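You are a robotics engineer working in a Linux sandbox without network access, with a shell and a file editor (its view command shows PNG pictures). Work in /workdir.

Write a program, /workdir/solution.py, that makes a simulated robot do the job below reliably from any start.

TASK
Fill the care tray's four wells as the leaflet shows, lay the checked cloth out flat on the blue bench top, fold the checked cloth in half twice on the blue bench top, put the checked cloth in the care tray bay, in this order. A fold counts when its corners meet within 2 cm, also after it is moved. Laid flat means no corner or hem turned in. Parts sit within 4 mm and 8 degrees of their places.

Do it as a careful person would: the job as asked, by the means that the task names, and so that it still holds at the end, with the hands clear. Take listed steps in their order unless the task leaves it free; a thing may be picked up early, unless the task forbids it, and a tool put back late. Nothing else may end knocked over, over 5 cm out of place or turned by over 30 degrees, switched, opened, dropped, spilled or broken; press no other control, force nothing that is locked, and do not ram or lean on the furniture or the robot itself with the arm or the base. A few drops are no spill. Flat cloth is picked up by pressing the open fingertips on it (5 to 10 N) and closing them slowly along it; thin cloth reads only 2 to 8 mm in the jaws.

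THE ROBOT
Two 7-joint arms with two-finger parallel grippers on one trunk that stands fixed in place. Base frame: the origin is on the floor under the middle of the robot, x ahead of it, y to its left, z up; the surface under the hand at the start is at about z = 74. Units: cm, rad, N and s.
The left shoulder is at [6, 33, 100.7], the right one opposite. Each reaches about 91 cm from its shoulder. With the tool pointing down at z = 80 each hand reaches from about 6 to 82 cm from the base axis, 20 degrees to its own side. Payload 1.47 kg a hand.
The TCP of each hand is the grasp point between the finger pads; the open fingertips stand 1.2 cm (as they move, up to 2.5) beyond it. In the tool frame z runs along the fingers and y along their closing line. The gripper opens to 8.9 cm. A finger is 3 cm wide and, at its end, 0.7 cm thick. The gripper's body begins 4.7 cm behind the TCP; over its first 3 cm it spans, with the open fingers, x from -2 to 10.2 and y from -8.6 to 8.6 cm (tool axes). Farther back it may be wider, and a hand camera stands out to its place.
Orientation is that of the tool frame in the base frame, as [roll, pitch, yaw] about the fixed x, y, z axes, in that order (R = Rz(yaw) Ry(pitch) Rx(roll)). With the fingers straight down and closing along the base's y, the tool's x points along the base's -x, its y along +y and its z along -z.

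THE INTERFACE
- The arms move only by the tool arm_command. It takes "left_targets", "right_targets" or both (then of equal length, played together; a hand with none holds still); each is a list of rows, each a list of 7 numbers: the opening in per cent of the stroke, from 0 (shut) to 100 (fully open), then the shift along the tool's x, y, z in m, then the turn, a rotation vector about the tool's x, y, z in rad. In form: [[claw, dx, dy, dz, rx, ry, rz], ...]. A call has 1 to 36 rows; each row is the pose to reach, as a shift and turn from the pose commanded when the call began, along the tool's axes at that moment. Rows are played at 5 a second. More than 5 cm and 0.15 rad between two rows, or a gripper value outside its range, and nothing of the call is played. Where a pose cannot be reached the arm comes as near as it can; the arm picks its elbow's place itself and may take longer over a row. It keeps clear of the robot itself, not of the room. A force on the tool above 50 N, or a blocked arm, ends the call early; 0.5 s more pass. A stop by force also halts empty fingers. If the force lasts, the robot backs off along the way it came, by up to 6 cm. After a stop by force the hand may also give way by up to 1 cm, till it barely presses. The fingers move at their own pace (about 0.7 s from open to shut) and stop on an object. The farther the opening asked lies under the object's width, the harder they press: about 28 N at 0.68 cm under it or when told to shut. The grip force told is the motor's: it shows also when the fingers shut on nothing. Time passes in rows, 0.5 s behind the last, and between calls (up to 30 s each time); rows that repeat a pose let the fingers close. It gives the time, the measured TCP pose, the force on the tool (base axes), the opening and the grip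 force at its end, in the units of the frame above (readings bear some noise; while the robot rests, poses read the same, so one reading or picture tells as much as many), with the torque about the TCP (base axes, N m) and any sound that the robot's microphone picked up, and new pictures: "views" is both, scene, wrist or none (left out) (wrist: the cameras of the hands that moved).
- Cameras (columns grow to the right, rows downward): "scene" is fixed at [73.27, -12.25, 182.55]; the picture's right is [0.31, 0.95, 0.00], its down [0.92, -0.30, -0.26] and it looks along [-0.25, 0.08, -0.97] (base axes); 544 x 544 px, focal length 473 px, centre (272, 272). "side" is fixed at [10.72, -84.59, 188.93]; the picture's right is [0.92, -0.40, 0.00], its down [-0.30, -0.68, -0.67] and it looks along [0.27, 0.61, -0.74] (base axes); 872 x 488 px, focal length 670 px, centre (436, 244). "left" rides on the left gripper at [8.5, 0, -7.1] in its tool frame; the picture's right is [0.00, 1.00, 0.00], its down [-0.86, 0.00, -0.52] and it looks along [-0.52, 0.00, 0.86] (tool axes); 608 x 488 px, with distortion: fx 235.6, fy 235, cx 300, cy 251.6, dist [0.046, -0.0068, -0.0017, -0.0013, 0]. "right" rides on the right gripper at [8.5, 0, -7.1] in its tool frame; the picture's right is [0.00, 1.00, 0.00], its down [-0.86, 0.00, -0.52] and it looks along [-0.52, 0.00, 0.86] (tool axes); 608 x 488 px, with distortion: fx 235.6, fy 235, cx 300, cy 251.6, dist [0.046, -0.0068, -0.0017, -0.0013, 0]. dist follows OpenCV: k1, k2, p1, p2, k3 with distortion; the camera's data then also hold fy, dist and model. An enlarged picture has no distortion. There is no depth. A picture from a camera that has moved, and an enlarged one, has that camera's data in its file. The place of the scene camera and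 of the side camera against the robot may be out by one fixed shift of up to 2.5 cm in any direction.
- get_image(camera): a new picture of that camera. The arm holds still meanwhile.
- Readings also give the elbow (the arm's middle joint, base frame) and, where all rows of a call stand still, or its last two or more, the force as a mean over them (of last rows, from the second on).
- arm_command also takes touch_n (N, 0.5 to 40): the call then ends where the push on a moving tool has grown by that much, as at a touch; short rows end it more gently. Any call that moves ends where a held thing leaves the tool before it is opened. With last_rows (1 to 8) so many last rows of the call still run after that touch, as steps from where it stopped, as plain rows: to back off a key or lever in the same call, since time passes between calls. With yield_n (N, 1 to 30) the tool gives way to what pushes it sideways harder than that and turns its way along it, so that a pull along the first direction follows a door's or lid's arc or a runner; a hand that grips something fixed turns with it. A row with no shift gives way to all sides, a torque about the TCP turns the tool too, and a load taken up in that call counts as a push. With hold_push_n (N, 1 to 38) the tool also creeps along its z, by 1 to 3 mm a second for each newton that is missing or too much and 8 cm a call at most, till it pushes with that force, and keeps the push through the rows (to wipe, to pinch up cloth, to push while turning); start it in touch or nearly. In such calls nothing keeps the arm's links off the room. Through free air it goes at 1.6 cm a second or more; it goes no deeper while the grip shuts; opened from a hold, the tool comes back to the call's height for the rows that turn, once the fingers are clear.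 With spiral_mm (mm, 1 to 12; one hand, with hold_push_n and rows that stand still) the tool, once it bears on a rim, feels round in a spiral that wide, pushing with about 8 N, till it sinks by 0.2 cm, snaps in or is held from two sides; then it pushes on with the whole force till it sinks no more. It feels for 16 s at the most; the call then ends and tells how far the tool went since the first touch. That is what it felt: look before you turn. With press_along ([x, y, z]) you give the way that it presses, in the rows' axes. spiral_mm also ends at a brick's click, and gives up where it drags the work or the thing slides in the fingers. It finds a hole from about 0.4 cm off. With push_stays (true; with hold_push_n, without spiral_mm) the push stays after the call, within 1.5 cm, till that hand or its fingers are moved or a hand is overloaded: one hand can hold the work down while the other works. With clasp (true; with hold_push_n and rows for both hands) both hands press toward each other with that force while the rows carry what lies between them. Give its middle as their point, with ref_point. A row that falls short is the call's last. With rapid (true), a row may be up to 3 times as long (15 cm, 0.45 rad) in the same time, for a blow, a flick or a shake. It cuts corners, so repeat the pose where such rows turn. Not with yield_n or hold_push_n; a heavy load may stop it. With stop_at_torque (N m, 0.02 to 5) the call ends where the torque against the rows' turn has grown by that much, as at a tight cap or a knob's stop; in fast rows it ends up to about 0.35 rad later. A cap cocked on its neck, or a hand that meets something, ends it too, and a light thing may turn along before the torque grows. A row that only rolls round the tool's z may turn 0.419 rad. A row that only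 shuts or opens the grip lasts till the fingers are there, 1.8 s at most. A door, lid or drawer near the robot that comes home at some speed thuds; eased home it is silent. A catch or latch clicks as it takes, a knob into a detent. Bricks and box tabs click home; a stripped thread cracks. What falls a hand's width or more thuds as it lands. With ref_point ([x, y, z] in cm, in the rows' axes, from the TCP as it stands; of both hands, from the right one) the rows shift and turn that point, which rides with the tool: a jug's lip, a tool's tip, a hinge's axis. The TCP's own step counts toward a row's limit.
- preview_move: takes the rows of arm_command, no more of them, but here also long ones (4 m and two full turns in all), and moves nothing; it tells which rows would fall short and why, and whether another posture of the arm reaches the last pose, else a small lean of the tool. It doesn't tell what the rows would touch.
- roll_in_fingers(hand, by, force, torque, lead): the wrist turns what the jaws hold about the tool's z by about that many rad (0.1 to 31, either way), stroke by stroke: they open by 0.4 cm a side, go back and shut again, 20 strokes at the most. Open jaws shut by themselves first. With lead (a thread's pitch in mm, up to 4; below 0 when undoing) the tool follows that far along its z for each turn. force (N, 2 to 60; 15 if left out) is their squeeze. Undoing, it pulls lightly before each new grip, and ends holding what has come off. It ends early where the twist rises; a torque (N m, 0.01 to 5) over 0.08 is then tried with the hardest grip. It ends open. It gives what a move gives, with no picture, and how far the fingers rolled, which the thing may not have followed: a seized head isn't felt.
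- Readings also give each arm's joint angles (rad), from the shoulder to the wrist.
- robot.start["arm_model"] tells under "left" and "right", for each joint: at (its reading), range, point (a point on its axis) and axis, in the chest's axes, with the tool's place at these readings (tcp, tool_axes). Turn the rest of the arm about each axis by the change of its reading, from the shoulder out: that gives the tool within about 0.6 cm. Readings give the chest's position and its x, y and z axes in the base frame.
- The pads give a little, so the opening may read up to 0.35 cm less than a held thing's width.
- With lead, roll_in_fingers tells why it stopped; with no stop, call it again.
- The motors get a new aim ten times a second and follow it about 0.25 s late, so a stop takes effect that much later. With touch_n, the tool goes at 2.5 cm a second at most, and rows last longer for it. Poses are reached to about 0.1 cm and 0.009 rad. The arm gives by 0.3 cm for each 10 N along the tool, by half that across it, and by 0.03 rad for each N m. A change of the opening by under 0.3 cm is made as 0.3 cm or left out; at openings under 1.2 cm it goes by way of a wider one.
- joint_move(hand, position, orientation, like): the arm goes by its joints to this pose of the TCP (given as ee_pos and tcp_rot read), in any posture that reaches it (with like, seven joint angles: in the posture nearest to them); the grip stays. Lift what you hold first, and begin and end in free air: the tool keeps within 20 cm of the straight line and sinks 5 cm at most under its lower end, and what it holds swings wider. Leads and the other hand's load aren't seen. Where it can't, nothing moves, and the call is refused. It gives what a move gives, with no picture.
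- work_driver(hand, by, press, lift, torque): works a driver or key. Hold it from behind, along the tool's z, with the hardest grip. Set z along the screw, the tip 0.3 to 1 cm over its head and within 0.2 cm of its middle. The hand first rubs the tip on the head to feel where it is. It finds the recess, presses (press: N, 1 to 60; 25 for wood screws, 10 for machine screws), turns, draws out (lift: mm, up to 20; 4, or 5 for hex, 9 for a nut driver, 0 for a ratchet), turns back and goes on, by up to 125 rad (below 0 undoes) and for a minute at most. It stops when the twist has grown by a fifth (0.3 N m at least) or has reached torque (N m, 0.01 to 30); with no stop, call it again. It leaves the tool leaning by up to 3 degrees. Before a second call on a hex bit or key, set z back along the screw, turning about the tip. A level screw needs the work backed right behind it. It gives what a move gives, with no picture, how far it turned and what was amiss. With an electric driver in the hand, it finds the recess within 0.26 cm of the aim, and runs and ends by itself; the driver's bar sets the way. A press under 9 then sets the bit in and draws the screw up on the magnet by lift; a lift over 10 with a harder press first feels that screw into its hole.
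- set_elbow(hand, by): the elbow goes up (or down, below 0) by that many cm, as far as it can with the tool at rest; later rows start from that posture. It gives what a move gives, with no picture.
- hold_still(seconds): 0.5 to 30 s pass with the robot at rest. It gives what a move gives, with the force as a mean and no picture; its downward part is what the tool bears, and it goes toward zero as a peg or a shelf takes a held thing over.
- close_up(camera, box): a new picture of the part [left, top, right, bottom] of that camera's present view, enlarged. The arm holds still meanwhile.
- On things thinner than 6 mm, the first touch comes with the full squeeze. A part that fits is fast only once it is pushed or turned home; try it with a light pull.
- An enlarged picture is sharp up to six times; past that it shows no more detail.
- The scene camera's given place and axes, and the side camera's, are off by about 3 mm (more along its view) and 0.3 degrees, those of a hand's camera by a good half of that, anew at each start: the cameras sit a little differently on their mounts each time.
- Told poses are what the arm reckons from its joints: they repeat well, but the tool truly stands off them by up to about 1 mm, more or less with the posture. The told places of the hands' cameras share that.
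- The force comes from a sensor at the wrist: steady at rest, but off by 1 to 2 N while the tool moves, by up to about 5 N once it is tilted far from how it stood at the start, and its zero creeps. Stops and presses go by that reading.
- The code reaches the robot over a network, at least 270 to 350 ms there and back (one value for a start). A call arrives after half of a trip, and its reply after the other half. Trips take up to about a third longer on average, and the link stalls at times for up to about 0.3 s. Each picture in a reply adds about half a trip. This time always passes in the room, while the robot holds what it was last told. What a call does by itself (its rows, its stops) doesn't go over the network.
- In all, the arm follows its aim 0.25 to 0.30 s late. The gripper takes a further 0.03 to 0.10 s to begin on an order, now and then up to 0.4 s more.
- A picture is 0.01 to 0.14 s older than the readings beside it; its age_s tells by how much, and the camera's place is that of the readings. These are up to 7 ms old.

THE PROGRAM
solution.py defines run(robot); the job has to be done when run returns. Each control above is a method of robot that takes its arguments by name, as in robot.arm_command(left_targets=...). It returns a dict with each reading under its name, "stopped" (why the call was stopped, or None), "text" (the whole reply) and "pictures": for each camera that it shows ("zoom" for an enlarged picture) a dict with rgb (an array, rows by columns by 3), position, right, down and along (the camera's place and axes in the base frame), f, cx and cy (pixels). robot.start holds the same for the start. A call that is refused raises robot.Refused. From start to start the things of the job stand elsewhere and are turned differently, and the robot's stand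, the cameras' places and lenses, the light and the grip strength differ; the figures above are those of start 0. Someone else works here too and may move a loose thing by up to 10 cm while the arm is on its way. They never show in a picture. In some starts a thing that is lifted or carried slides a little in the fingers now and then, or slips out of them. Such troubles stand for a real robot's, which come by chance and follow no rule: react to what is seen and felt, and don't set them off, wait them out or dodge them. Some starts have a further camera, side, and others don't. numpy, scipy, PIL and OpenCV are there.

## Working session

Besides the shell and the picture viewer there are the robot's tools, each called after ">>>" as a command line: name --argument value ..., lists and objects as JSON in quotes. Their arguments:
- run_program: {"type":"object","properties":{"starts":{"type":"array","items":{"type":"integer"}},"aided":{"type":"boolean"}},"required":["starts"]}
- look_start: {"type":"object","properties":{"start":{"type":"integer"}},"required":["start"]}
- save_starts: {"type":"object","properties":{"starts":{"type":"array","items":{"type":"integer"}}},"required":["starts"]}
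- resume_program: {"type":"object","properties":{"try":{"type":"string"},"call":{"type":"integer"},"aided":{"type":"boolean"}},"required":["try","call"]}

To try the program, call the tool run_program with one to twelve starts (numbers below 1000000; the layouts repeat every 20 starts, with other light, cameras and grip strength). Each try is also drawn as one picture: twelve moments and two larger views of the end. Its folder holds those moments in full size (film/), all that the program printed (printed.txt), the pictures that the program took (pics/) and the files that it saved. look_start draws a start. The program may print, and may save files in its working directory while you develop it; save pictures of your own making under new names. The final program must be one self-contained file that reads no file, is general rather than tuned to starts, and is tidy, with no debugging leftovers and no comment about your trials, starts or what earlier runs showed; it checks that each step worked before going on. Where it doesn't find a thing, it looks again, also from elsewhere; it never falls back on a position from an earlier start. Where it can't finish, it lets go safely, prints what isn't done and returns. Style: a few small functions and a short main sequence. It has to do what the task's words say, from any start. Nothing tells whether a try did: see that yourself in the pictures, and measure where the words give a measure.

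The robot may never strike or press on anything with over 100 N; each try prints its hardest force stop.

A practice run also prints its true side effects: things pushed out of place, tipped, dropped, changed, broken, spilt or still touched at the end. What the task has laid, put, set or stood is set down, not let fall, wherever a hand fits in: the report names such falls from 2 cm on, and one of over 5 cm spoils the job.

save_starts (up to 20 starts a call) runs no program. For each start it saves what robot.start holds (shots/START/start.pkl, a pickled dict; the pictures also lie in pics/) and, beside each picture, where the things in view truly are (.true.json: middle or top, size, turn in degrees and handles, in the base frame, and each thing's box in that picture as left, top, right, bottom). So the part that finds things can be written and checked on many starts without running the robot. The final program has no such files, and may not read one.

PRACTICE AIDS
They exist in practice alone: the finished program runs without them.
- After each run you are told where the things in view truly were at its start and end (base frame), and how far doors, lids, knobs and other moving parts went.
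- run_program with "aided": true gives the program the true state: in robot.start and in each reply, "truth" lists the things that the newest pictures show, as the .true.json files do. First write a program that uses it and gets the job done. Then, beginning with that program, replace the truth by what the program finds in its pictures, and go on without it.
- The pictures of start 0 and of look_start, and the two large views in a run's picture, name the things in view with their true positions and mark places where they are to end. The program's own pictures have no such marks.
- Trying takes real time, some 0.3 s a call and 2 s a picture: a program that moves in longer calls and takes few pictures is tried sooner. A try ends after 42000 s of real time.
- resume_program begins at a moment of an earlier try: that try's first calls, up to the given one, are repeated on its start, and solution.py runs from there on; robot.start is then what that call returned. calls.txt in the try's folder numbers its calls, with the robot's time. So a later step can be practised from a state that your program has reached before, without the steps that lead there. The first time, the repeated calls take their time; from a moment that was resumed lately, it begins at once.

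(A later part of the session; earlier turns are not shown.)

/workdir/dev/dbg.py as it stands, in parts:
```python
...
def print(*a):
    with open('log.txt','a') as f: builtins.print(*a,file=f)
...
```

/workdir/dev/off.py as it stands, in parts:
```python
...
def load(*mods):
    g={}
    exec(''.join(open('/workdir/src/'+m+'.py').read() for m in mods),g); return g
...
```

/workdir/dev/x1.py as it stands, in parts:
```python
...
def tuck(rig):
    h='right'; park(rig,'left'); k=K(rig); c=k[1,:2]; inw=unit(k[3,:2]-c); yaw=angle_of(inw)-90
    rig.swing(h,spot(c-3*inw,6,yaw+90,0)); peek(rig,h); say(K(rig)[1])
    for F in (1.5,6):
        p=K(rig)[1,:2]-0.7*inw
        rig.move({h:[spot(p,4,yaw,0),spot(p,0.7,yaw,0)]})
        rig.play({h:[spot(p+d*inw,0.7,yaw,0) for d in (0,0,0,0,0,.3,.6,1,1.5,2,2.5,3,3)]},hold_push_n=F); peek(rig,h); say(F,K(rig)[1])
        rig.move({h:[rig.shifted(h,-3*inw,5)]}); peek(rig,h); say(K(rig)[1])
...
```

```bash
cd /workdir; cat src/m6_spread.py
```

```text
# ---------------------------------------------------------------- lifting and laying the cloth

PARKED = {"left": spot((30, 52), 25, 40, 45), "right": spot((38, -42), 25, -15, 45)}

# Where a hand pinches, which way from there is to lead when the cloth is laid, and the jaws' opening.
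Pinch = namedtuple("Pinch", "xy facing opening")

# A hand's way leads over the cloth, onto it, up, over to the laying's course, out to the full width and along it.
Plan = namedtuple("Plan", "merit ways middle direction laying")
OVER, ONTO, UP, HIGH, ACROSS, TAUT, READY = range(7)

# A manner of laying held cloth down. The course is that of the fingertips: how far ahead of the laid cloth's
# middle, how high, and how far the wrist leads. The cover is the bench that it takes: how far ahead and to each side.
# The jaws hold at least so much of it, and let it go by opening to so many per cent.
Laying = namedtuple("Laying", "course cover thickness release")
BY_TIP = Laying(((-23, 47, 0), (-23, 45, 0), (22, 3, 0), (24, 0.6, 0)), ((-26, 8), (0, 17), (27, 3)), 0.08, 45)
SPREADING = ((-23.5, 36, 0), (-23.5, 32, 0), (-10.5, 24, 0), (10.5, 4, 0), (13.5, 3, 0), (13.5, 0.4, 0))
BY_EDGE = Laying(SPREADING, ((-17, 15), (0, 22), (17, 17)), 0.08, 45)
BY_HEM = Laying(SPREADING, ((-22, 17), (0, 20), (17, 17)), 0.08, 45)
FOLDING = ((-15, 20, 0), (-15, 17, 0), (-7, 12.5, 10), (4, 2.3, 25), (7, 1.3, 25))
FIRST_FOLD = Laying(FOLDING, ((-11, 17), (9, 17)), 0.08, 30)
SECOND_FOLD = Laying(FOLDING, ((-13, 10), (9, 10)), 0.33, 30)


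def park(rig, hand):
    if length(rig.at(hand)[:3] - PARKED[hand][:3]) > 3:
        rise(rig, hand, 18)
        rig.swing(hand, PARKED[hand]) or rig.move({hand: [PARKED[hand]]})


def look_at_cloth(rig, things, expected):
    """The cloth as seen from over its middle. The search begins where it is expected."""
    for centre in (expected, *np.array([(52., 35), (55, 5), things.tray.centre, (35, 25), (70, 25), (50, 55)])):
        for _ in range(3):
            hand, other = HANDS[::-1] if length(centre - SHOULDER["right"][:2]) < 78 else HANDS
            park(rig, other)
            rise(rig, hand, 18)
            outward = bearing(hand, centre)
            rig.swing(hand, vantage(centre - 9 * heading(outward), 35, outward, 100, 31))
            view = snapshot(rig, hand, centre, 32)
            things.note_bench(view, centre)
            cloth = Cloth(view, grid(centre, 32, 0.1), things.tray, things.near_edge)
            if cloth.share <= SCRAP:
                break
            if length(cloth.centre - centre) < 7:
                if DEBUG: show(rig, cloth, things)
                return cloth
            centre = cloth.centre
    raise Trouble("the cloth is not to be seen")


def winding(hand, way):
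    """How far the wrist winds up along a way whose yaws run on without a jump."""
    turns = np.array([s[3] - bearing(hand, s) for s in way])
    return np.abs(turns - turns[0] + wrap(turns[0])).max()


def best_way_round(things, hand, way, liking):
    """The half turn, if any, that gives a hand the most room at its way's first spot and keeps its wrist from its stop."""
    def merit(turn):
        turned_way = way + [0, 0, 0, turn, 0, 0, 0]
        room = things.room(hand_points(reaching(hand, turned_way[0])))
        return min(room - 1, 0, (160 - winding(hand, turned_way)) / 4) - liking * turn / 180 - winding(hand, turned_way) / 1000

    turn = max((0, 180), key=merit)
    return turn, merit(turn)


def home_of(things):
    """The middle of the part of the bench where both hands work best."""
    return np.array([max(48, things.near_edge + 20), max(things.tray.centre[1] + 42, 4)])


def best_middle(things, laying, courses, direction):
    """Where to lay the cloth for the most room and reach to spare, and a merit for that place."""
    home = home_of(things)
    middles = grid(home, 18, 1.5).reshape(-1, 2)
    cover = turned([(ahead, way * side) for ahead, side in laying.cover for way in (-1, 1)], direction)
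    margins = [things.free_bench(middles[:, None] + cover).min(1) - 1]
    for hand, course in courses.items():
        for s in [*course[1:], *np.linspace(course[-3], course[-1], 4)[1:3]]:
            leaning = s.copy()
            leaning[5:] += (15 if s[2] < 5 else 30) * heading(bearing(hand, s[:2] + home))
            margins.append(0.6 * reach_left(hand, leaning, middles))
            if s[2] < 25:
                margins.append(things.room(hand_points(s) + np.c_[middles, np.zeros(len(middles))][:, None]) - 1)
        if laying is FIRST_FOLD:
            next_pinch = 7 * heading(direction) * SIDE[hand] * np.sign(heading(direction)[1])
            margins.append(0.6 * reach_left(hand, spot(next_pinch, 0.5, 0, 0), middles) - 0.5)
    upright = np.min([reach_left(hand, course[-1], middles) for hand, course in courses.items()], axis=0)
    merits = np.minimum(np.min(margins, axis=0), 1.5) + 0.25 * np.minimum(upright, 1) - 0.05 * np.linalg.norm(middles - home, axis=1)
    return middles[np.argmax(merits)], merits.max()


def can_pinch(things, hand, s):
    return (reach_left(hand, s)[0] > 0 and things.room(hand_points(s)) > 0
            and s[0] > things.near_edge + 1.5 and s[1] < things.left_edge - 1.5)


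def hands_clear(ways):
    """Whether two hands keep clear of each other at each spot of their ways."""
    return len(ways) == 1 or all(spatial.distance.cdist(hand_points(a), hand_points(b)).min() > 1.2
                                 for a, b in zip(*ways.values()))


def plans(things, pinches, laying, facing, directions, merit=0, width=None):
    """Plans to pinch the cloth and lay it with its facing side toward each of some directions."""
    centre = np.mean([pinch.xy for pinch in pinches.values()], axis=0)
    span = np.ptp([pinch.xy @ heading(facing + 90) for pinch in pinches.values()])
    width = span if width is None else width
    height = min(laying.course[0][1], 20 if span else np.inf)
    for rank, direction in enumerate(directions):
        ways, worth = {}, merit - 0.15 * rank
        for hand, (xy, own, opening) in pinches.items():
            side = np.sign(round((xy - centre) @ heading(facing + 90)))
            yaw, aside = facing + 90 * side, side * max(14 - span / 2, 0) * heading(facing + 90)
            way = [spot(xy + aside, 16, yaw + wrap(own - facing), opening), spot(xy, 0.5, yaw + wrap(own - facing), opening),
                   spot(xy, 4, yaw + wrap(own - facing), 0), spot(xy, height, yaw, 0)]
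            for apart, (ahead, high, lead) in [(min(span, width), laying.course[0])] + [(width, p) for p in laying.course]:
                way.append(spot(home_of(things) + turned((ahead, side * apart / 2), direction), high,
                                yaw + wrap(direction - facing), 0, -lead * heading(direction)))
            way = np.array(way)
            turn, ease = best_way_round(things, hand, way[ONTO:], 0.4 * abs(side) + 9 * (0 < span < 24))
            way[:, 3] += turn
            way[ONTO] = reaching(hand, way[ONTO], level=True)
            way[ACROSS:, :2] -= home_of(things)
            ways[hand], worth = way, worth + ease - 0.1 * length(way[ONTO, 5:])
        middle, room = best_middle(things, laying, {hand: way[TAUT:] for hand, way in ways.items()}, direction)
        for way in ways.values():
            way[ACROSS:, :2] += middle
        if room > -4 and hands_clear(ways) and all(
                can_pinch(things, hand, way[ONTO]) and winding(hand, way) < 170 for hand, way in ways.items()):
            yield Plan(worth + room, ways, middle, direction, laying)


def pair_plans(things, a, b, laying, slants, merit=0, width=None):
    """Plans for two pinches, with either hand at the first. They lay the cloth at each of some slants
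    from the course that has the hands side by side."""
    for hands in (HANDS, HANDS[::-1]):
        pinches = dict(zip(hands, (a, b)))
        pair = angle_of(pinches["left"].xy - pinches["right"].xy)
        awkward = abs(wrap(pair - 90 - np.mean([bearing(hand, pinch.xy) for hand, pinch in pinches.items()])))
        across = 1 if wrap(pair - angle_of(heading(a.facing) + heading(b.facing))) > 0 else -1
        if awkward < 105:
            yield from plans(things, pinches, laying, pair - 90 * across,
                             90 - 90 * across + np.array(slants), merit - (awkward / 80) ** 2, width)


def first_possible(rig, choices):
    """The best of some plans that the arms can follow, with an idle hand out of the way, or None."""
    for plan in sorted(choices, key=lambda plan: -plan.merit)[:8]:
        for hand in set(HANDS) - set(plan.ways):
            park(rig, hand)
        if rig.can_move(plan.ways):
            if DEBUG: print('  plan merit %.1f' % plan.merit, plan.middle.round(), plan.direction, {h: np.round(w[[1, 4, -1]][:, [0, 1, 3]]).tolist() for h, w in plan.ways.items()})
            return plan
    return None


def holding(rig, hands, thickness=0.08):
    return all(rig.opening(hand) > thickness for hand in hands)


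def pinch_up(rig, spots, thickness, pinned=(0, 0)):
    """Presses the open fingertips on the cloth and closes them along it. True if each hand then holds enough;
    else they smooth their pleats out again. The finger that lies toward pinned stays, and the other one comes to it."""
    if not rig.move({hand: [s + [0, 0, 3, 0, 0, 0, 0]] for hand, s in spots.items()}):
        return False
    rig.move({hand: [s] for hand, s in spots.items()}, step=0.5, touch_n=5)
    paths = {}
    for hand, s in spots.items():
        paths[hand] = [spot(s[:2] + np.array(pinned) * (s[4] - grip) * STROKE / 200, rig.at(hand)[2], s[3], grip, s[5:])
                       for grip in [s[4]] * 5 + list(np.arange(s[4] - 7, 14, -7)) + [0] * 4]
    rig.play(paths, hold_push_n=6)
    rig.move({hand: [rig.shifted(hand, up=0.3)] for hand in spots}, rest=2)
    if DEBUG: info(rig, spots, 'pinch')
    if holding(rig, spots, thickness):
        return True
    rig.play({hand: path[:2:-1] for hand, path in paths.items()}, hold_push_n=4)
    rig.move({hand: [rig.shifted(hand, up=4)] for hand in spots})
    return False


def let_go(rig, hands, opening=45):
    rig.move({hand: [rig.shifted(hand, grip=opening)] for hand in hands}, rest=1)
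    rig.move({hand: [rig.shifted(hand, -8 * rig.pose(hand)[1][:2, 2], 8)] for hand in hands}, step=2)


def put_down(rig, ways):
    """Lays whatever still hangs from the hands on the bench, along the rest of their ways if they can."""
    if any(holding(rig, [hand]) for hand in ways):
        stage = READY if rig.at(next(iter(ways)))[2] > 15 else -2
        if not any(rig.move({hand: way[first:] for hand, way in ways.items()}, step=2) for first in (stage, -2)):
            for hand in ways:
                rig.move({hand: [rig.shifted(hand, up=1.5 - rig.at(hand)[2])]}, step=0.5, touch_n=5)
    let_go(rig, ways)


def pinch_in_turn(rig, spots, thickness):
    """Pinches with one hand after the other: the open side of a doubled cloth gives both layers only if it goes first."""
    rig.move({hand: [s + [0, 0, 4, 0, 0, 0, 0]] for hand, s in spots.items()})
    return all(pinch_up(rig, {hand: s}, thickness) for hand, s in spots.items())


def relay(rig, plan):
    """Pinches the cloth, lifts it and lays it down. Returns whether all went as planned, and where it now is."""
    ways = plan.ways

    def follow(first, last, **options):
        return rig.move({hand: way[first:last] for hand, way in ways.items()}, **options) and holding(rig, ways)

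    follow(OVER, ONTO)
    take = pinch_in_turn if plan.laying is SECOND_FOLD else pinch_up
    if not take(rig, {hand: way[ONTO] for hand, way in ways.items()}, plan.laying.thickness):
        let_go(rig, ways)
        return False, np.mean([way[ONTO, :2] for way in ways.values()], axis=0)
    done = follow(UP, TAUT, step=2.5)
    if done and all(length(way[TAUT] - way[ACROSS]) > 0.2 for way in ways.values()):
        if not follow(TAUT, READY, step=0.4, touch_n=4):
            for hand, way in ways.items():
                way[TAUT:, :2] += rig.at(hand)[:2] - way[TAUT, :2] + 0.7 * unit(way[ACROSS, :2] - way[TAUT, :2])
    done = done and follow(READY, READY + 1, step=3, rest=3)
    if DEBUG: cc(rig, 'hang'); info(rig, ways)
    done = done and follow(READY + 1, None, step=2)
    if done:
        let_go(rig, ways, plan.laying.release)
    else:
        put_down(rig, ways)
    return done, plan.middle


# ---------------------------------------------------------------- spreading the cloth

SQUARE_ON = (0, 15, -15, 30, -30)


def hem_pinch(hold, side_inset):
    return Pinch(hold.xy + 3.2 * hold.inward + side_inset * abs(hold.side) * hold.along, angle_of(-hold.inward), 45)


def hem_holds(cloth):
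    """Pairs of holds on one hem, with their merit and the length of hem between them."""
    corners = [(index, cloth.corner(index)) for index, _ in cloth.tips()]
    corners = [(index, holds) for index, holds in corners if holds[0].sure > 0.55]
    for a, b in combinations([hold for _, holds in corners for hold in holds], 2):
        join = unit(b.xy - a.xy)
        fit = min(a.along @ join, -b.along @ join)
        if a.kind == b.kind and a.side != b.side and fit > 0 and 20 < length(b.xy - a.xy) < CLOTH + 1.5:
            same_face = cross(a.along, a.inward) * cross(b.along, b.inward) < 0
            yield 1 + a.sure + b.sure + fit - 2 * (not same_face), a, b, CLOTH - 0.2
    for index, holds in corners:
        for way, hold in zip((1, -1), holds):
            end, run = cloth.hem_end(index, way, hold.kind)
            if end and length(end.xy - hold.xy) > 17:
                yield hold.sure + run / CLOTH, hold, end, run


def hem_plans(things, cloth):
    """Plans to lift the cloth by one hem. Where corners may lie on each other, a deeper pinch takes the upper one."""
    for merit, a, b, run in sorted(hem_holds(cloth), key=lambda pair: -pair[0]):
        inset = 5 if b.side and cloth.share < 0.58 else 1.7
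        yield pair_plans(things, hem_pinch(a, inset), hem_pinch(b, inset), BY_HEM, SQUARE_ON, merit,
                         run - inset * (1 + abs(b.side)))


def edge_plans(things, cloth):
    """Plans to lift the cloth by the ends of a long side of its outline, so that all other folds fall open."""
    hull = cv2.approxPolyDP(cv2.convexHull(cloth.outline.astype(np.float32)), 2, True)[:, 0]
    for a, b in zip(hull, np.roll(hull, 1, axis=0)):
        ends = [cloth.inside(end, 2.5) for end in (a, b)]
        span, outward = length(ends[0] - ends[1]), angle_of(ends[0] - ends[1]) + 90
        outward += 180 * (heading(outward) @ (a + b - 2 * cloth.centre) < 0)
        if 16 < span < 40:
            yield from pair_plans(things, *(Pinch(end, outward, 45) for end in ends), BY_EDGE, SQUARE_ON[:3],
                                  -abs(span - 27) / 5, min(span + 10, 38))


def tip_pinches(cloth):
    """Places to lift the cloth by one hand, the best first: true corners, other sharp points, its middle."""
    pinches = [(-9, Pinch(cloth.inside(cloth.centre, 4), facing, 50)) for facing in (0, 90)]
    for index, angle in cloth.tips():
        xy, sure = cloth.outline[index], cloth.corner(index)[0].sure
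        inward = unit(cloth.stretch(index, -4, 4).mean(0) - xy)
        pinches.append((2 * ramp(sure, 0.5, 0.9) - angle / 100 - 0.02 * xy[0], Pinch(xy + 3.3 * inward, angle_of(-inward), 50)))
    return [pinch for _, pinch in sorted(pinches, key=lambda pair: -pair[0])]


def tip_plans(things, cloth):
    for pinch in tip_pinches(cloth):
        yield chain(*(plans(things, {hand: pinch}, BY_TIP, pinch.facing, (90, 70, 110, 270, 250, 290)) for hand in HANDS))


def wipe(rig, things, ends, outward, distance):
    """Strokes two corners outward and draws the cloth their way, which pulls its curls and pleats flat."""
    ends = sorted(ends, key=lambda xy: -xy[1])
    ways = {}
    for hand, corner, other in zip(HANDS, ends, ends[::-1]):
        along = unit(other - corner)
        way = np.array([spot(corner - back * outward + aside * along, height, angle_of(-along), 0) for back, aside, height
                        in ((3.5, 3.5, 14), (3.5, 3.5, 0.7), (1.2, 1.5, 0.5), (1.2 - distance, 1.1, 0.5))])
        way[:, 3] += best_way_round(things, hand, way[::-1], 0.4)[0]
        ways[hand] = way
    if rig.move({hand: way[:2] for hand, way in ways.items()}):
        rig.move({hand: way[2:3] for hand, way in ways.items()}, step=0.7)
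        rig.play({hand: [reaching(hand, way[2] + share * (way[3] - way[2]))
                         for share in (0, 0, 0, 0.15, 0.3, 0.5, 0.7, 0.85, 1, 1)] for hand, way in ways.items()}, hold_push_n=4)
        if DEBUG: info(rig, ways, 'wipe')
    rig.move({hand: [rig.shifted(hand, up=8)] for hand in ways}, step=3)


def mend(rig, things, corner, inward):
    """Frees a corner that is tucked under: lifts it by its diagonal and sets it down backward."""
    hand, other = sorted(HANDS, key=lambda hand: length(corner - SHOULDER[hand][:2] - 30 * heading(0)))
    way = np.array([spot(corner + inset * inward, height, angle_of(-inward), grip) for inset, height, grip
                    in ((4.6, 14, 45), (4.6, 0.5, 45), (4.6, 3, 0), (1.6, 3, 0), (1.6, 1.5, 0), (3.1, 0.5, 0))])
    way[:, 3] += best_way_round(things, hand, way[1:], 0)[0]
    park(rig, other)
    if rig.move({hand: way[:1]}) and pinch_up(rig, {hand: reaching(hand, way[1], level=True)}, 0.08):
        rig.move({hand: way[2:]}, step=1, rest=1)
    let_go(rig, [hand])


class Spreader:
    """Opens the cloth out step by step, and remembers what the last steps did."""

    def __init__(self):
        self.wipes, self.missed = [], []
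        self.widest, self.stuck, self.mends = 0, 0, 0

    def is_new(self, plan):
        return not any(all(length(way[ONTO, :2] - xy) < 3 for way, xy in zip(plan.ways.values(), places))
                       for places in self.missed if len(places) == len(plan.ways))

    def smooth(self, rig, things, cloth):
        """Wipes or mends a cloth that is nearly flat. False if neither is due."""
        corners, gaps = cloth.oblong()
        if self.wipes and cloth.share > 0.86:
            direction, distance = self.wipes.pop(0)
            ends = np.argsort(corners @ heading(direction))[2:]
            if gaps[ends].max() < 2.6:
                if DEBUG: say('WIPE')
                wipe(rig, things, corners[ends], unit(corners[ends].mean(0) - corners.mean(0)), distance)
                return True
        self.wipes = []
        if self.mends < 3 and cloth.lies_folded(0, tuck=2.6):
            inward = unit(corners.mean(0) - corners[np.argmax(gaps)])
            if DEBUG: say('MEND', gaps.max().round(1))
            mend(rig, things, corners[np.argmax(gaps)], inward)
            self.mends, self.wipes = self.mends + 1, [(180 * (inward[0] > 0), 3)]
            return True
        return False

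    def step(self, rig, things, cloth):
        """Smooths or relays the cloth once, and returns where it then is."""
        if self.smooth(rig, things, cloth):
            return cloth.centre
        if not self.missed:
            self.stuck = 0 if cloth.share > self.widest + 0.04 else self.stuck + 1
            self.widest = max(self.widest, cloth.share)
        by_two = chain(hem_plans(things, cloth), [edge_plans(things, cloth)]) if self.stuck < 3 else ()
        for choices in chain(by_two, tip_plans(things, cloth)):
            plan = first_possible(rig, filter(self.is_new, choices))
            if plan:
                done, xy = relay(rig, plan)
                if DEBUG: say(('TIP' if len(plan.ways) == 1 else 'HEM' if plan.laying is BY_HEM else 'EDGE') + ('' if done else ' FAILED'), plan.direction)
                self.widest, self.mends = self.widest * (plan.laying is not BY_TIP), 0
                if done and plan.laying is not BY_TIP:
                    self.wipes = [(plan.direction + 180, 6), (plan.direction, 2)]
                self.missed = [] if done else self.missed[-2:] + [[way[ONTO, :2] for way in plan.ways.values()]]
                return xy
        if DEBUG: say('NOPLAN')
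        self.missed, self.stuck = [], 0
        survey(rig, things)
        return cloth.centre
```

```bash
cd /workdir; cat src/m7_fold.py dev/dbg.py dev/xh.py dev/x10.py dev/x13.py dev/v.py dev/t_tuck.py dev/t_clear.py
```

```text
# ---------------------------------------------------------------- folding the cloth and putting it away

def middle_lines(cloth):
    """The two lines that halve an oblong cloth, each by its ends, the shorter one first."""
    corners = cloth.oblong()[0]
    middles = (corners + np.roll(corners, 1, axis=0)) / 2
    return sorted((middles[::2], middles[1::2]), key=lambda ends: length(ends[0] - ends[1]))


def first_fold_plans(things, cloth):
    """The first fold is laid aslant, to leave both arms room at the short line of the second."""
    for (a, b), turn in product(middle_lines(cloth), (90, -90)):
        along = unit(b - a)
        pinches = (Pinch(xy, angle_of(along) + turn, 45) for xy in (a + 2 * along, b - 2 * along))
        yield from pair_plans(things, *pinches, FIRST_FOLD, (60, -60, 53, -53))


def second_fold_plans(things, cloth, crease_side):
    """The second fold is laid with its crease toward the robot. Its lower half bends wider, so it gets a little more."""
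    hems, crease = sorted(middle_lines(cloth)[0], key=lambda xy: xy @ heading(crease_side))
    along = unit(crease - hems)
    for facing in angle_of(along) + np.array([90, -90]):
        pinches = (Pinch(xy - 0.25 * heading(facing), facing, 55) for xy in (hems + 1.6 * along, crease - 2 * along))
        yield from (plan for plan in pair_plans(things, *pinches, SECOND_FOLD, (15, 0, 30)) if heading(plan.direction)[0] < 0)


def towing(course, ahead):
    """The spots that tow the folded cloth along a course of places and heights, the hand turning as the cloth does."""
    way, tail = [], course[0][:2] - 9 * ahead
    for a, b in zip(course, course[1:]):
        for point in np.linspace(a, b, int(length(b - a) / 2) + 2)[1:]:
            ahead = unit(point[:2] - tail)
            tail = point[:2] - 9 * ahead
            way.append(spot(point, point[2], angle_of(ahead) + 90, 0, -20 * ahead))
    return way


def stow(rig, things, cloth, crease_side):
    """Takes the folded cloth by the middle of its crease and tows it over the rim into the bay, its layers lying
    on each other all the way. Returns where it then is, and which way its crease faces."""
    park(rig, "left")
    survey(rig, things)
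    crease, opposite = max((ends[::way] for ends in middle_lines(cloth) for way in (1, -1)),
                           key=lambda ends: ends[0] @ heading(crease_side))
    outward = unit(crease - opposite)
    grasp, held = spot(crease - outward, 0.9, angle_of(outward) + 90, 45, -5 * outward), crease - 3 * outward
    course = [np.r_[held, 1], np.r_[held, 4]]
    course += [np.r_[things.tray.place(BAY + (-0.3, y)), height] for y, height in ((19, 7), (2, 7), (-4, 3.1), (-6.5, 1.9))]
    if rig.move({"right": [grasp + [0, 0, 15, 0, 0, 0, 0]]}) and pinch_up(rig, {"right": grasp}, 0.3, -outward):
        if not rig.move({"right": towing(course, outward)}, step=2.5) and holding(rig, ["right"]):
            rig.move({"right": [rig.shifted("right", up=1.9 - rig.at("right")[2])]}, step=0.5, touch_n=5)
        if DEBUG: info(rig, ['right'], 'stow'); cc(rig)
    end = rig.at("right")
    let_go(rig, ["right"], 30)
    return end[:2] - 6 * heading(end[3] - 90), end[3] - 90


def put_cloth_away(rig, things):
    """Looks at the cloth and does the next thing that it needs, till it lies folded in the bay.

    A fold is made by lifting the cloth by its middle line, so that its halves hang together, and laying it down."""
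    spreader, expected, creases = Spreader(), np.array([52., 35]), []
    for _ in range(ROUNDS):
        cloth = look_at_cloth(rig, things, expected)
        times = next((times for times in range(len(creases) + 1) if cloth.lies_folded(times)), None)
        if times == 2 and things.tray.distance(cloth.outline, BAY, BAY_HALF).max() < 0.3:
            return
        plan = None
        if times == 0 and not spreader.wipes:
            plan = first_possible(rig, first_fold_plans(things, cloth))
        elif times == 1:
            plan = first_possible(rig, second_fold_plans(things, cloth, creases[0]))
        if plan:
            done, expected = relay(rig, plan)
            creases = creases[:times] + [plan.direction] * done
            if DEBUG: say('FOLD%d' % (times + 1) + ('' if done else ' FAILED'), plan.direction); folded(rig, plan)
        elif times == 2 and things.free_bench(cloth.outline).min() > -1:
            expected, creases[1] = stow(rig, things, cloth, creases[1])
            if DEBUG: say('STOW')
        else:
            if DEBUG and times: say('NOFOLD', times)
            spreader = Spreader() if creases else spreader
            expected, creases = spreader.step(rig, things, cloth), []
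    raise Trouble("the cloth does not lie folded in the bay")


# ---------------------------------------------------------------- the job

def fill_tray(rig, things):
    for part in PARTS:
        if part not in things.placed:
            fill_well(rig, things, part)


def run(robot):
    rig, things = Rig(robot), Things()
    try:
        park(rig, "left")
        survey(rig, things)
        calibrate(rig, things)
        fill_tray(rig, things)
        if DEBUG: say('filled', _n[0], rig.now['t'])
        put_cloth_away(rig, things)
        things.placed = {part for part in PARTS if seated(rig, things, part)}
        if DEBUG: say('SEATED', len(things.placed))
        fill_tray(rig, things)
        print("Done: the wells are filled and the folded cloth lies in the bay.")
    except Trouble as trouble:
        print("Not done:", trouble)
        if DEBUG: say('TROUBLE', trouble)
    for hand in HANDS:
        park(rig, hand)
# ---- debugging helpers (not part of the final program)
import builtins
def print(*a):
    with open('log.txt','a') as f: builtins.print(*a,file=f)
def say(*a):
    print(*a); builtins.print(*a,end='; ')
def err(rig,part,well):
    try:
        t=tr(rig,part.name); print('  TRUE',part.name,np.round(np.array(t['centre'][:2])-well,2),'foot',t['foot_top_z'][0],'tilt',t['tilt'],'t',rig.now['t'])
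    except Exception as e: pass
_call=Rig.call
_n=[0]
def _dbg_call(self,control,**a):
    _n[0]+=1; r=_call(self,control,**a)
    if r.get('truth'): self.truth=r['truth']
    if r.get('stopped'): print('   STOP call %d t=%s'%(_n[0],r.get('t')),r['stopped'][:90])
    sh=[k+': '+str(v)[:110] for k,v in r.items() if 'short' in k]
    if sh and control!='preview_move': print('   SHORT',sh)
    return r
Rig.call=_dbg_call
def tr(rig,name='checked cloth'):
    return [t for t in getattr(rig,'truth',None) or rig.robot.start['truth'] if t['name']==name][0]
def cc(rig,tag=''):
    if 'truth' not in rig.robot.start: return
    c=tr(rig); print('  ',tag,'t',rig.now['t'],'corners',c['own_corners'],'open',c['lies_open'],'top',c['top_z']); return np.array(c['own_corners'])[:,:2]
def info(rig,hs=HANDS,tag=''):
    for h in hs: print('  ',tag,h,np.round(rig.at(h),1).tolist(),'F',rig.now[h+'_force'],'open',rig.opening(h),'ff',rig.now[h+'_finger_force'],'q',np.round(rig.now[h+'_joint angles'],1).tolist())
def fz(rig,hs=HANDS):
    for h in hs: rig.call('close_up',camera=h,box=[200,190,400,340])
def top(rig,h,xy):
    a=bearing(h,xy)
    if not rig.move({h:[spot(np.array(xy)-10.3*heading(a),30.4,a,100,31*heading(a))]}): print('top short')
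    return rig.call('close_up',camera=h,box=[130,30,470,310])['pictures']['zoom']
def mism(k):
    d=lambda i,j: length(k[i,:2]-k[j,:2])
    return min((max(d(0,1),d(2,3)),max(d(0,3),d(1,2)))), max(d(i,j) for i in range(4) for j in range(i))
def show(rig,cloth,things):
    import pickle
    try: t=tr(rig); k=np.array(t['own_corners']); op=t['lies_open']
    except Exception: k=np.zeros((4,3)); op=None
    c,g=cloth.oblong(); m=mism(k)
    print('LOOK call',_n[0],'t',rig.now['t'],'area %.1f'%(100*cloth.share),'true',op,k.tolist(),'sides',np.linalg.norm(c-np.roll(c,1,0),axis=1).round(1),'gaps',g.round(1),'mism %.1f %.1f'%m)
    builtins.print('%d: %.0f%%'%(_n[0],100*cloth.share)+(' (%.1f)'%(m[1] if m[1]<5 else m[0]) if 0<m[0]<5 else ''),end=' ')
    _looks.append(dict(call=_n[0],true=k,pic=_last[0],centre=cloth.centre,op=op,tray=tuple(things.tray))); pickle.dump(_looks,open('looks.pkl','wb'))
_looks=[]; _last=[None]
_snap=snapshot
def snapshot(*a,**k):
    _last[0]=v=_snap(*a,**k); _last[0]=dict(v.__dict__,rgb=v.rgb.astype('u1')); return v

def folded(rig,plan):
    if 'truth' not in rig.robot.start: return
    k=np.array(tr(rig)['own_corners']); print('  FOLDED ahead/side/z',np.c_[turned(k[:,:2]-plan.middle,-plan.direction),k[:,2]-74].round(1).tolist())
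ROUNDS=10
def K(rig): return np.array(tr(rig)["own_corners"])
np.set_printoptions(linewidth=200,suppress=True); _s=say
def say(*a): _s(*[np.round(x,1).tolist() if hasattr(x,"tolist") and x.dtype!=bool else x for x in a])
def peek(rig,h,box=(170,170,430,370)): rig.call('close_up',camera=h,box=list(box))
def begin(robot):
    import pickle
    rig=Rig(robot); T=Things()
    robot.start['pictures']={h:dict(cx=300,cy=251.6,f=235.6,rgb=np.zeros((488,608,3))) for h in HANDS}
    if 'arm_model' not in robot.start: robot.start['arm_model']=ARM
    t=[t for t in robot.start['truth'] if t['name']=='blue bench top'][0]; b=np.array(t.get('top',t.get('centre'))[:2])
    T.tray=Tray(b+(-16.4,-33),0); T.near_edge=b[0]-34; T.left_edge=b[1]+62; T.leaflet=(b[0]+12.5,b[1]-9); T.note_placed(PARTS)
    return rig,T
ARM={'left': {'at': [0.69551, -0.24819, -0.24295, 2.03872, -0.06091, 1.34425, -2.66826], 'range': [[-3.05433, 3.05433], [-2.02458, 2.05949], [-3.05433, 3.05433], [-0.05236, 3.15905], [-3.05433, 3.05433], [-1.65806, 3.10669], [-3.05433, 3.05433]], 'point': [[6.0, 33.0, 0.0], [6.0, 33.0, 0.0], [0.47, 37.61, 28.4], [5.07, 35.42, 29.65], [36.54, 19.83, 29.51], [36.54, 19.83, 29.51], [43.31, 16.36, 19.81]], 'axis': [[0.0, 0.0, -1.0], [0.6408, 0.7677, 0.0], [0.1886, -0.1574, -0.9694], [0.443, 0.8946, -0.0591], [-0.8673, 0.4443, 0.2244], [0.456, 0.89, 0.0002], [-0.0002, -0.0001, 1.0]], 'slides': [False, False, False, False, False, False, False], 'tcp': [43.31, 16.36, 4.83], 'tool_axes': [[-1.0, 0.0001, -0.0002], [0.0001, 1.0, 0.0001], [0.0002, 0.0001, -1.0]]}, 'right': {'at': [1.44443, -0.39863, -0.86272, 2.06106, -0.30683, 1.35734, -2.45201], 'range': [[-3.05433, 3.05433], [-2.02458, 2.05949], [-3.05433, 3.05433], [-0.05236, 3.15905], [-3.05433, 3.05433], [-1.65806, 3.10669], [-3.05433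, 3.05433]], 'point': [[6.0, -33.0, 0.0], [6.0, -33.0, 0.0], [4.57, -44.28, 27.0], [8.92, -41.66, 28.33], [37.45, -21.19, 28.31], [37.45, -21.19, 28.31], [43.32, -16.35, 18.62]], 'axis': [[0.0, 0.0, 1.0], [-0.992, 0.126, 0.0], [-0.0489, -0.385, 0.9216], [-0.557, 0.7764, 0.2948], [0.7544, 0.6215, -0.2113], [-0.6359, 0.7718, -0.0005], [0.0007, 0.0, -1.0]], 'slides': [False, False, False, False, False, False, False], 'tcp': [43.33, -16.35, 3.64], 'tool_axes': [[-1.0, 0.0004, -0.0007], [0.0004, 1.0, 0.0], [0.0007, 0.0, -1.0]]}}
def second_fold_plans(things, cloth, crease_side):
    hems, crease = sorted(middle_lines(cloth)[0], key=lambda xy: xy @ heading(crease_side))
    along = unit(crease - hems)
    for facing in angle_of(along) + np.array([90, -90]):
        pinches = (Pinch(xy - V['shift'] * heading(facing), facing, o) for xy,o in ((crease - 2 * along,V['o1']), (hems + V['inset'] * along,V['o2'])))
        yield from (plan for plan in pair_plans(things, *pinches, SECOND_FOLD, (15, 0, 30)) if heading(plan.direction)[0] < 0)
def pinch_in_turn(rig, spots, thickness):
    (first, crease), (second, hems) = spots.items()
    u=unit(hems[:2]-crease[:2]); k0=K(rig)[:,:2]
    def moved(tag): say('\n',tag,turned(K(rig)[:,:2]-k0,-angle_of(u)))
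    say(turned(k0-crease[:2],-angle_of(u)))
    rig.move({hand: [s + [0, 0, 6, 0, 0, 0, 0]] for hand, s in spots.items()})
    if not pinch_up(rig, {first: crease}, thickness): return False
    moved('p')
    rig.move({first: [rig.shifted(first, up=V['lift'])]}, step=1)
    moved('l'); peek(rig,second,(130,150,470,420))
    if V['z'] is None: pinch_up(rig,{second:hems},thickness)
    else:
        closing = [spot(hems[:2], V['z'], hems[3], grip, hems[5:]) for grip in (hems[4], 30, 0, 0)]
        rig.move({second: closing[:1]}, step=1.5); peek(rig,second,(130,150,470,420)); rig.play({second: closing})
    moved('c'); say([rig.opening(h) for h in spots]); peek(rig,second,(130,150,470,420))
    return holding(rig, spots, thickness)
def run(robot):
    rig,T=begin(robot)
    cl=look_at_cloth(rig,T,K(rig)[:,:2].mean(0)+(-4,6))
    plan=first_possible(rig,second_fold_plans(T,cl,SIDE1))
    say(relay(rig,plan)[0]); k=K(rig); say(np.c_[turned(k[:,:2]-plan.middle,-plan.direction),k[:,2]-74],mism(k)[1])
    cl=look_at_cloth(rig,T,plan.middle)
def run(robot):
    rig,T=begin(robot)
    cl=look_at_cloth(rig,T,K(rig)[:,:2].mean(0)); cs,g=cl.oblong(); say(g)
    c=cs[np.argmax(g)]; inw=unit(cs.mean(0)-c); i=np.argmin(np.linalg.norm(K(rig)[:,:2]-c,axis=1))
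    h,o=sorted(HANDS, key=lambda hand: length(c - SHOULDER[hand][:2] - 30 * heading(0)))
    def rel(tag): q=K(rig)[i]; say(tag,np.r_[(q[:2]-c)@inw,cross(q[:2]-c,inw),q[2]-74])
    def ideal(tag): k=K(rig); q=k[i]-(k[i-1]+k[(i+1)%4]-k[i-2]); say(tag,np.r_[q[:2]@inw,cross(q[:2],inw),k[i,2]-74])
    yaw=angle_of(-inw); S=lambda s,z,g,l=0: spot(c+s*inw,z,yaw,g,l*inw)
    park(rig,o)
    rig.move({h:[S(4.6,14,45)]}); pinch_up(rig,{h:S(4.6,0.5,45)},0.08); rel('\npinched')
    MEND(rig,h,S,rel)
    rig.move({h:[rig.shifted(h,up=4)]},step=2); rel('free'); peek(rig,h)
    for d,dist in ((180*(inw[0]<0),4),(180*(inw[0]>0),2)):
        cl=look_at_cloth(rig,T,K(rig)[:,:2].mean(0)); cs,g=cl.oblong(); say(g)
        e=np.argsort(cs@heading(d))[2:]; wipe(rig,T,cs[e],unit(cs[e].mean(0)-cs.mean(0)),dist); ideal('\nwiped')
    cl=look_at_cloth(rig,T,K(rig)[:,:2].mean(0)); say(cl.oblong()[1],cl.lies_folded(0))
    if cl.lies_folded(0):
        plan=first_possible(rig,first_fold_plans(T,cl)); relay(rig,plan); k=K(rig); say(i,np.c_[turned(k[:,:2]-plan.middle,-plan.direction),k[:,2]-74])
        look_at_cloth(rig,T,plan.middle)
def MEND(rig,h,S,rel):
    rig.move({h:[S(4.6,2.5,0),S(3.1,2.5,0),S(3.1,0.3,0)]},step=1); rel('down')
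    for a in (((3.1,0),(3.1,0),(3.1,0),(3.6,18),(4.0,25)),((4.0,25),(4.3,32),(4.6,39),(4.9,45),(4.9,45))):
        z=rig.at(h)[2]; rig.play({h:[S(s,z,g) for s,g in a]},hold_push_n=4); rel('open')
import sys,glob; sys.path.insert(0,'/workdir/dev')
from look1 import *
rows=[]
for f in sorted(glob.glob('/workdir/runs/0[4-9]*/looks.pkl')):
    for l in pickle.load(open(f,'rb')):
        k=np.array(l['true'])
        if l['op'] is None or l['op']<0.97 or 'tray' not in l: continue
        cl=Cloth(mk(l['pic']),grid(np.array(l['centre']),32,0.1),Tray(*l['tray']),0)
        cs,g=cl.oblong()
        for c,gap in zip(cs,g):
            i=np.argmin(np.linalg.norm(k[:,:2]-c,axis=1)); inw=unit(cs.mean(0)-c)
            j=np.argmin(np.linalg.norm(cl.outline-c,axis=1))
            (a,u),(b,v)=(line_through(cl.stretch(j,w*2.6,w*7)) for w in (1,-1))
            x=a+u*cross(b-a,v)/cross(u,v); loc=np.linalg.norm(cl.outline-x,axis=1).min()
            p,q=cl.stretch(j,-2,2)[[0,-1]]; bulge=(p+q)/2@inw-cl.outline[j]@inw
            rows.append((round((k[i,:2]-c)@inw,1),round(k[i,2]-74,1),round(gap,1),round(loc,1),round(bulge,2),round(cl.share,3),f.split('/')[-2],l['call']))
pickle.dump(rows,open('/workdir/view/tuck.pkl','wb'))
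print(len(rows))
for r in sorted(rows,key=lambda r:r[4])[:60]: print(*r,end=' | ')
import sys; sys.path.insert(0,'/workdir/dev')
src=''.join(open(f'/workdir/src/{f}').read() for f in sorted(__import__('os').listdir('/workdir/src')) if f[0]=='m' and f[1].isdigit())
exec(src)
a=spot((74,19.8),32.9,-105.8,0,(27.2,-2.6)); b=spot((68.9,1.3),30.9,76.1,0,(17.3,9.4))
d=spatial.distance.cdist(hand_points(a),hand_points(b)); i,j=np.unravel_index(d.argmin(),d.shape); print(d.min(),i,j,hand_points(a)[i],hand_points(b)[j])
```

```bash
cd /workdir; cat dev/look1.py; python3 -c "
import pickle,numpy as np
r=pickle.load(open('view/tuck.pkl','rb'))
a=np.array([x[:6] for x in r]); print(len(a))
s=a[:,2]-a[:,4]
o=np.argsort(-s)
for i in o[:110]:
    if s[i]<1.0: print('%.2f in%.1f z%.1f g%.1f sh%.2f'%(s[i],a[i,0],a[i,1],a[i,2],a[i,5]),end=' | ')
print(); print([ (round(s[i],2),*a[i,:3]) for i in o[110:] if a[i,0]>1.0])
"
```

```text
import sys; sys.path.insert(0,'/workdir/dev')
from t_cloth import *
def mk(d):
    v=View.__new__(View); v.__dict__.update(d); v.rgb=v.rgb.astype(np.float32); return v
def get(a):
    r,c=a.split(':'); r=r.replace('_','_start')
    return [l for l in pickle.load(open(f'/workdir/runs/{r}/looks.pkl','rb')) if l['call']==int(c)][0]
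if __name__=='__main__':
    ims=[]; cols=int(sys.argv[1]); w=int(sys.argv[2])
    for a in sys.argv[3:]:
        l=get(a); ims.append(draw(mk(l['pic']),np.array(l['centre']),23,a,l['true'],l.get('tray',((0,-200),0))))
    sheet(ims,cols,w)
384
0.95 in2.5 z0.1 g1.4 sh1.02 | 0.93 in2.1 z0.1 g1.2 sh1.01 | 0.87 in2.2 z0.1 g1.2 sh1.00 | 0.82 in2.6 z0.1 g1.5 sh0.99 | 0.81 in2.4 z0.1 g1.3 sh1.02 | 0.68 in1.9 z0.1 g1.4 sh0.98 | 0.66 in2.1 z0.1 g1.2 sh1.01 | 0.64 in2.4 z0.1 g1.3 sh0.99 | 0.64 in2.7 z0.1 g1.3 sh0.98 | 0.64 in2.6 z0.1 g1.4 sh1.01 | 0.62 in1.9 z0.1 g0.9 sh1.08 | 0.61 in1.9 z0.1 g1.1 sh0.98 | 0.52 in1.9 z0.1 g1.1 sh0.96 | 0.11 in1.9 z0.1 g1.0 sh1.01 | 0.10 in-0.2 z0.1 g1.2 sh0.96 | 0.03 in0.5 z0.1 g0.9 sh0.99 | 0.03 in0.8 z0.1 g1.0 sh0.98 | -0.06 in3.4 z0.1 g0.8 sh1.03 | -0.08 in1.0 z0.1 g0.9 sh1.00 | -0.10 in1.1 z0.1 g0.9 sh0.98 | -0.10 in0.1 z0.1 g0.7 sh0.98 | -0.14 in0.3 z0.1 g0.8 sh0.99 | -0.18 in-0.1 z0.3 g0.4 sh0.98 | -0.18 in0.4 z0.1 g0.9 sh1.01 | -0.24 in0.7 z0.5 g0.8 sh0.97 | -0.27 in-0.4 z0.1 g0.4 sh0.95 | -0.30 in0.5 z0.1 g0.7 sh1.02 | -0.32 in-0.1 z0.3 g0.6 sh0.99 | -0.37 in0.6 z0.1 g0.7 sh1.01 | -0.40 in0.4 z0.1 g0.8 sh0.98 | -0.40 in0.3 z0.1 g0.7 sh0.98 | -0.41 in0.6 z0.1 g0.7 sh0.99 | -0.43 in0.8 z0.8 g0.8 sh0.99 | -0.43 in0.3 z0.1 g0.7 sh1.00 | -0.43 in0.5 z0.1 g0.6 sh1.02 | -0.44 in0.9 z0.5 g0.7 sh0.98 | -0.44 in1.5 z-0.6 g0.2 sh1.03 | -0.45 in-0.3 z0.1 g0.4 sh0.95 | -0.47 in0.6 z0.5 g0.7 sh0.98 | -0.47 in0.3 z0.1 g0.7 sh0.99 | -0.47 in0.5 z0.2 g0.6 sh1.01 | -0.50 in0.4 z0.1 g0.6 sh0.98 | -0.51 in0.2 z0.1 g0.5 sh0.98 | -0.51 in0.5 z1.7 g0.5 sh1.02 | -0.51 in0.5 z0.1 g0.5 sh1.01 | -0.51 in0.5 z0.1 g0.6 sh0.99 | -0.52 in0.4 z0.1 g0.7 sh1.00 | -0.52 in0.2 z0.1 g0.6 sh0.99 | -0.52 in0.4 z1.3 g0.6 sh1.00 | -0.53 in0.6 z0.2 g0.6 sh1.01 | -0.53 in0.3 z0.1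 g0.7 sh1.02 | -0.53 in-0.1 z0.3 g0.5 sh1.00 | -0.54 in0.6 z0.1 g0.6 sh0.99 | -0.54 in2.2 z-0.5 g0.1 sh1.08 | -0.57 in0.3 z0.1 g0.6 sh1.01 | -0.58 in0.3 z0.1 g0.5 sh1.00 | -0.59 in0.4 z0.1 g0.6 sh0.98 | -0.61 in0.8 z1.6 g0.5 sh0.99 | -0.61 in0.3 z0.1 g0.5 sh0.96 | -0.62 in0.2 z0.1 g0.6 sh1.01 | -0.62 in0.1 z0.1 g0.4 sh1.00 | -0.63 in0.4 z0.1 g0.5 sh1.01 | -0.63 in0.5 z0.1 g0.5 sh1.00 | -0.63 in-0.1 z0.1 g0.4 sh0.98 | -0.64 in0.8 z0.5 g0.5 sh1.01 | -0.64 in0.4 z0.1 g0.4 sh0.99 | -0.65 in0.5 z0.1 g0.5 sh0.96 | -0.66 in0.1 z0.1 g0.4 sh0.99 | -0.66 in0.3 z0.1 g0.6 sh1.00 | -0.67 in-0.2 z0.3 g0.5 sh1.03 | -0.67 in0.2 z0.1 g0.5 sh1.01 | -0.67 in0.2 z0.1 g0.5 sh1.01 | -0.67 in0.2 z0.1 g0.5 sh0.99 | -0.67 in0.8 z0.5 g0.6 sh0.98 | -0.68 in0.3 z0.4 g0.5 sh0.96 | -0.68 in0.3 z0.1 g0.5 sh0.95 | -0.68 in0.0 z0.1 g0.5 sh0.99 | -0.68 in0.5 z1.6 g0.4 sh0.99 | -0.68 in0.4 z0.1 g0.4 sh1.02 | -0.69 in0.5 z0.4 g0.5 sh1.08 | -0.69 in0.3 z0.4 g0.5 sh0.99 | -0.69 in0.0 z0.2 g0.5 sh1.02 | 
[]
```

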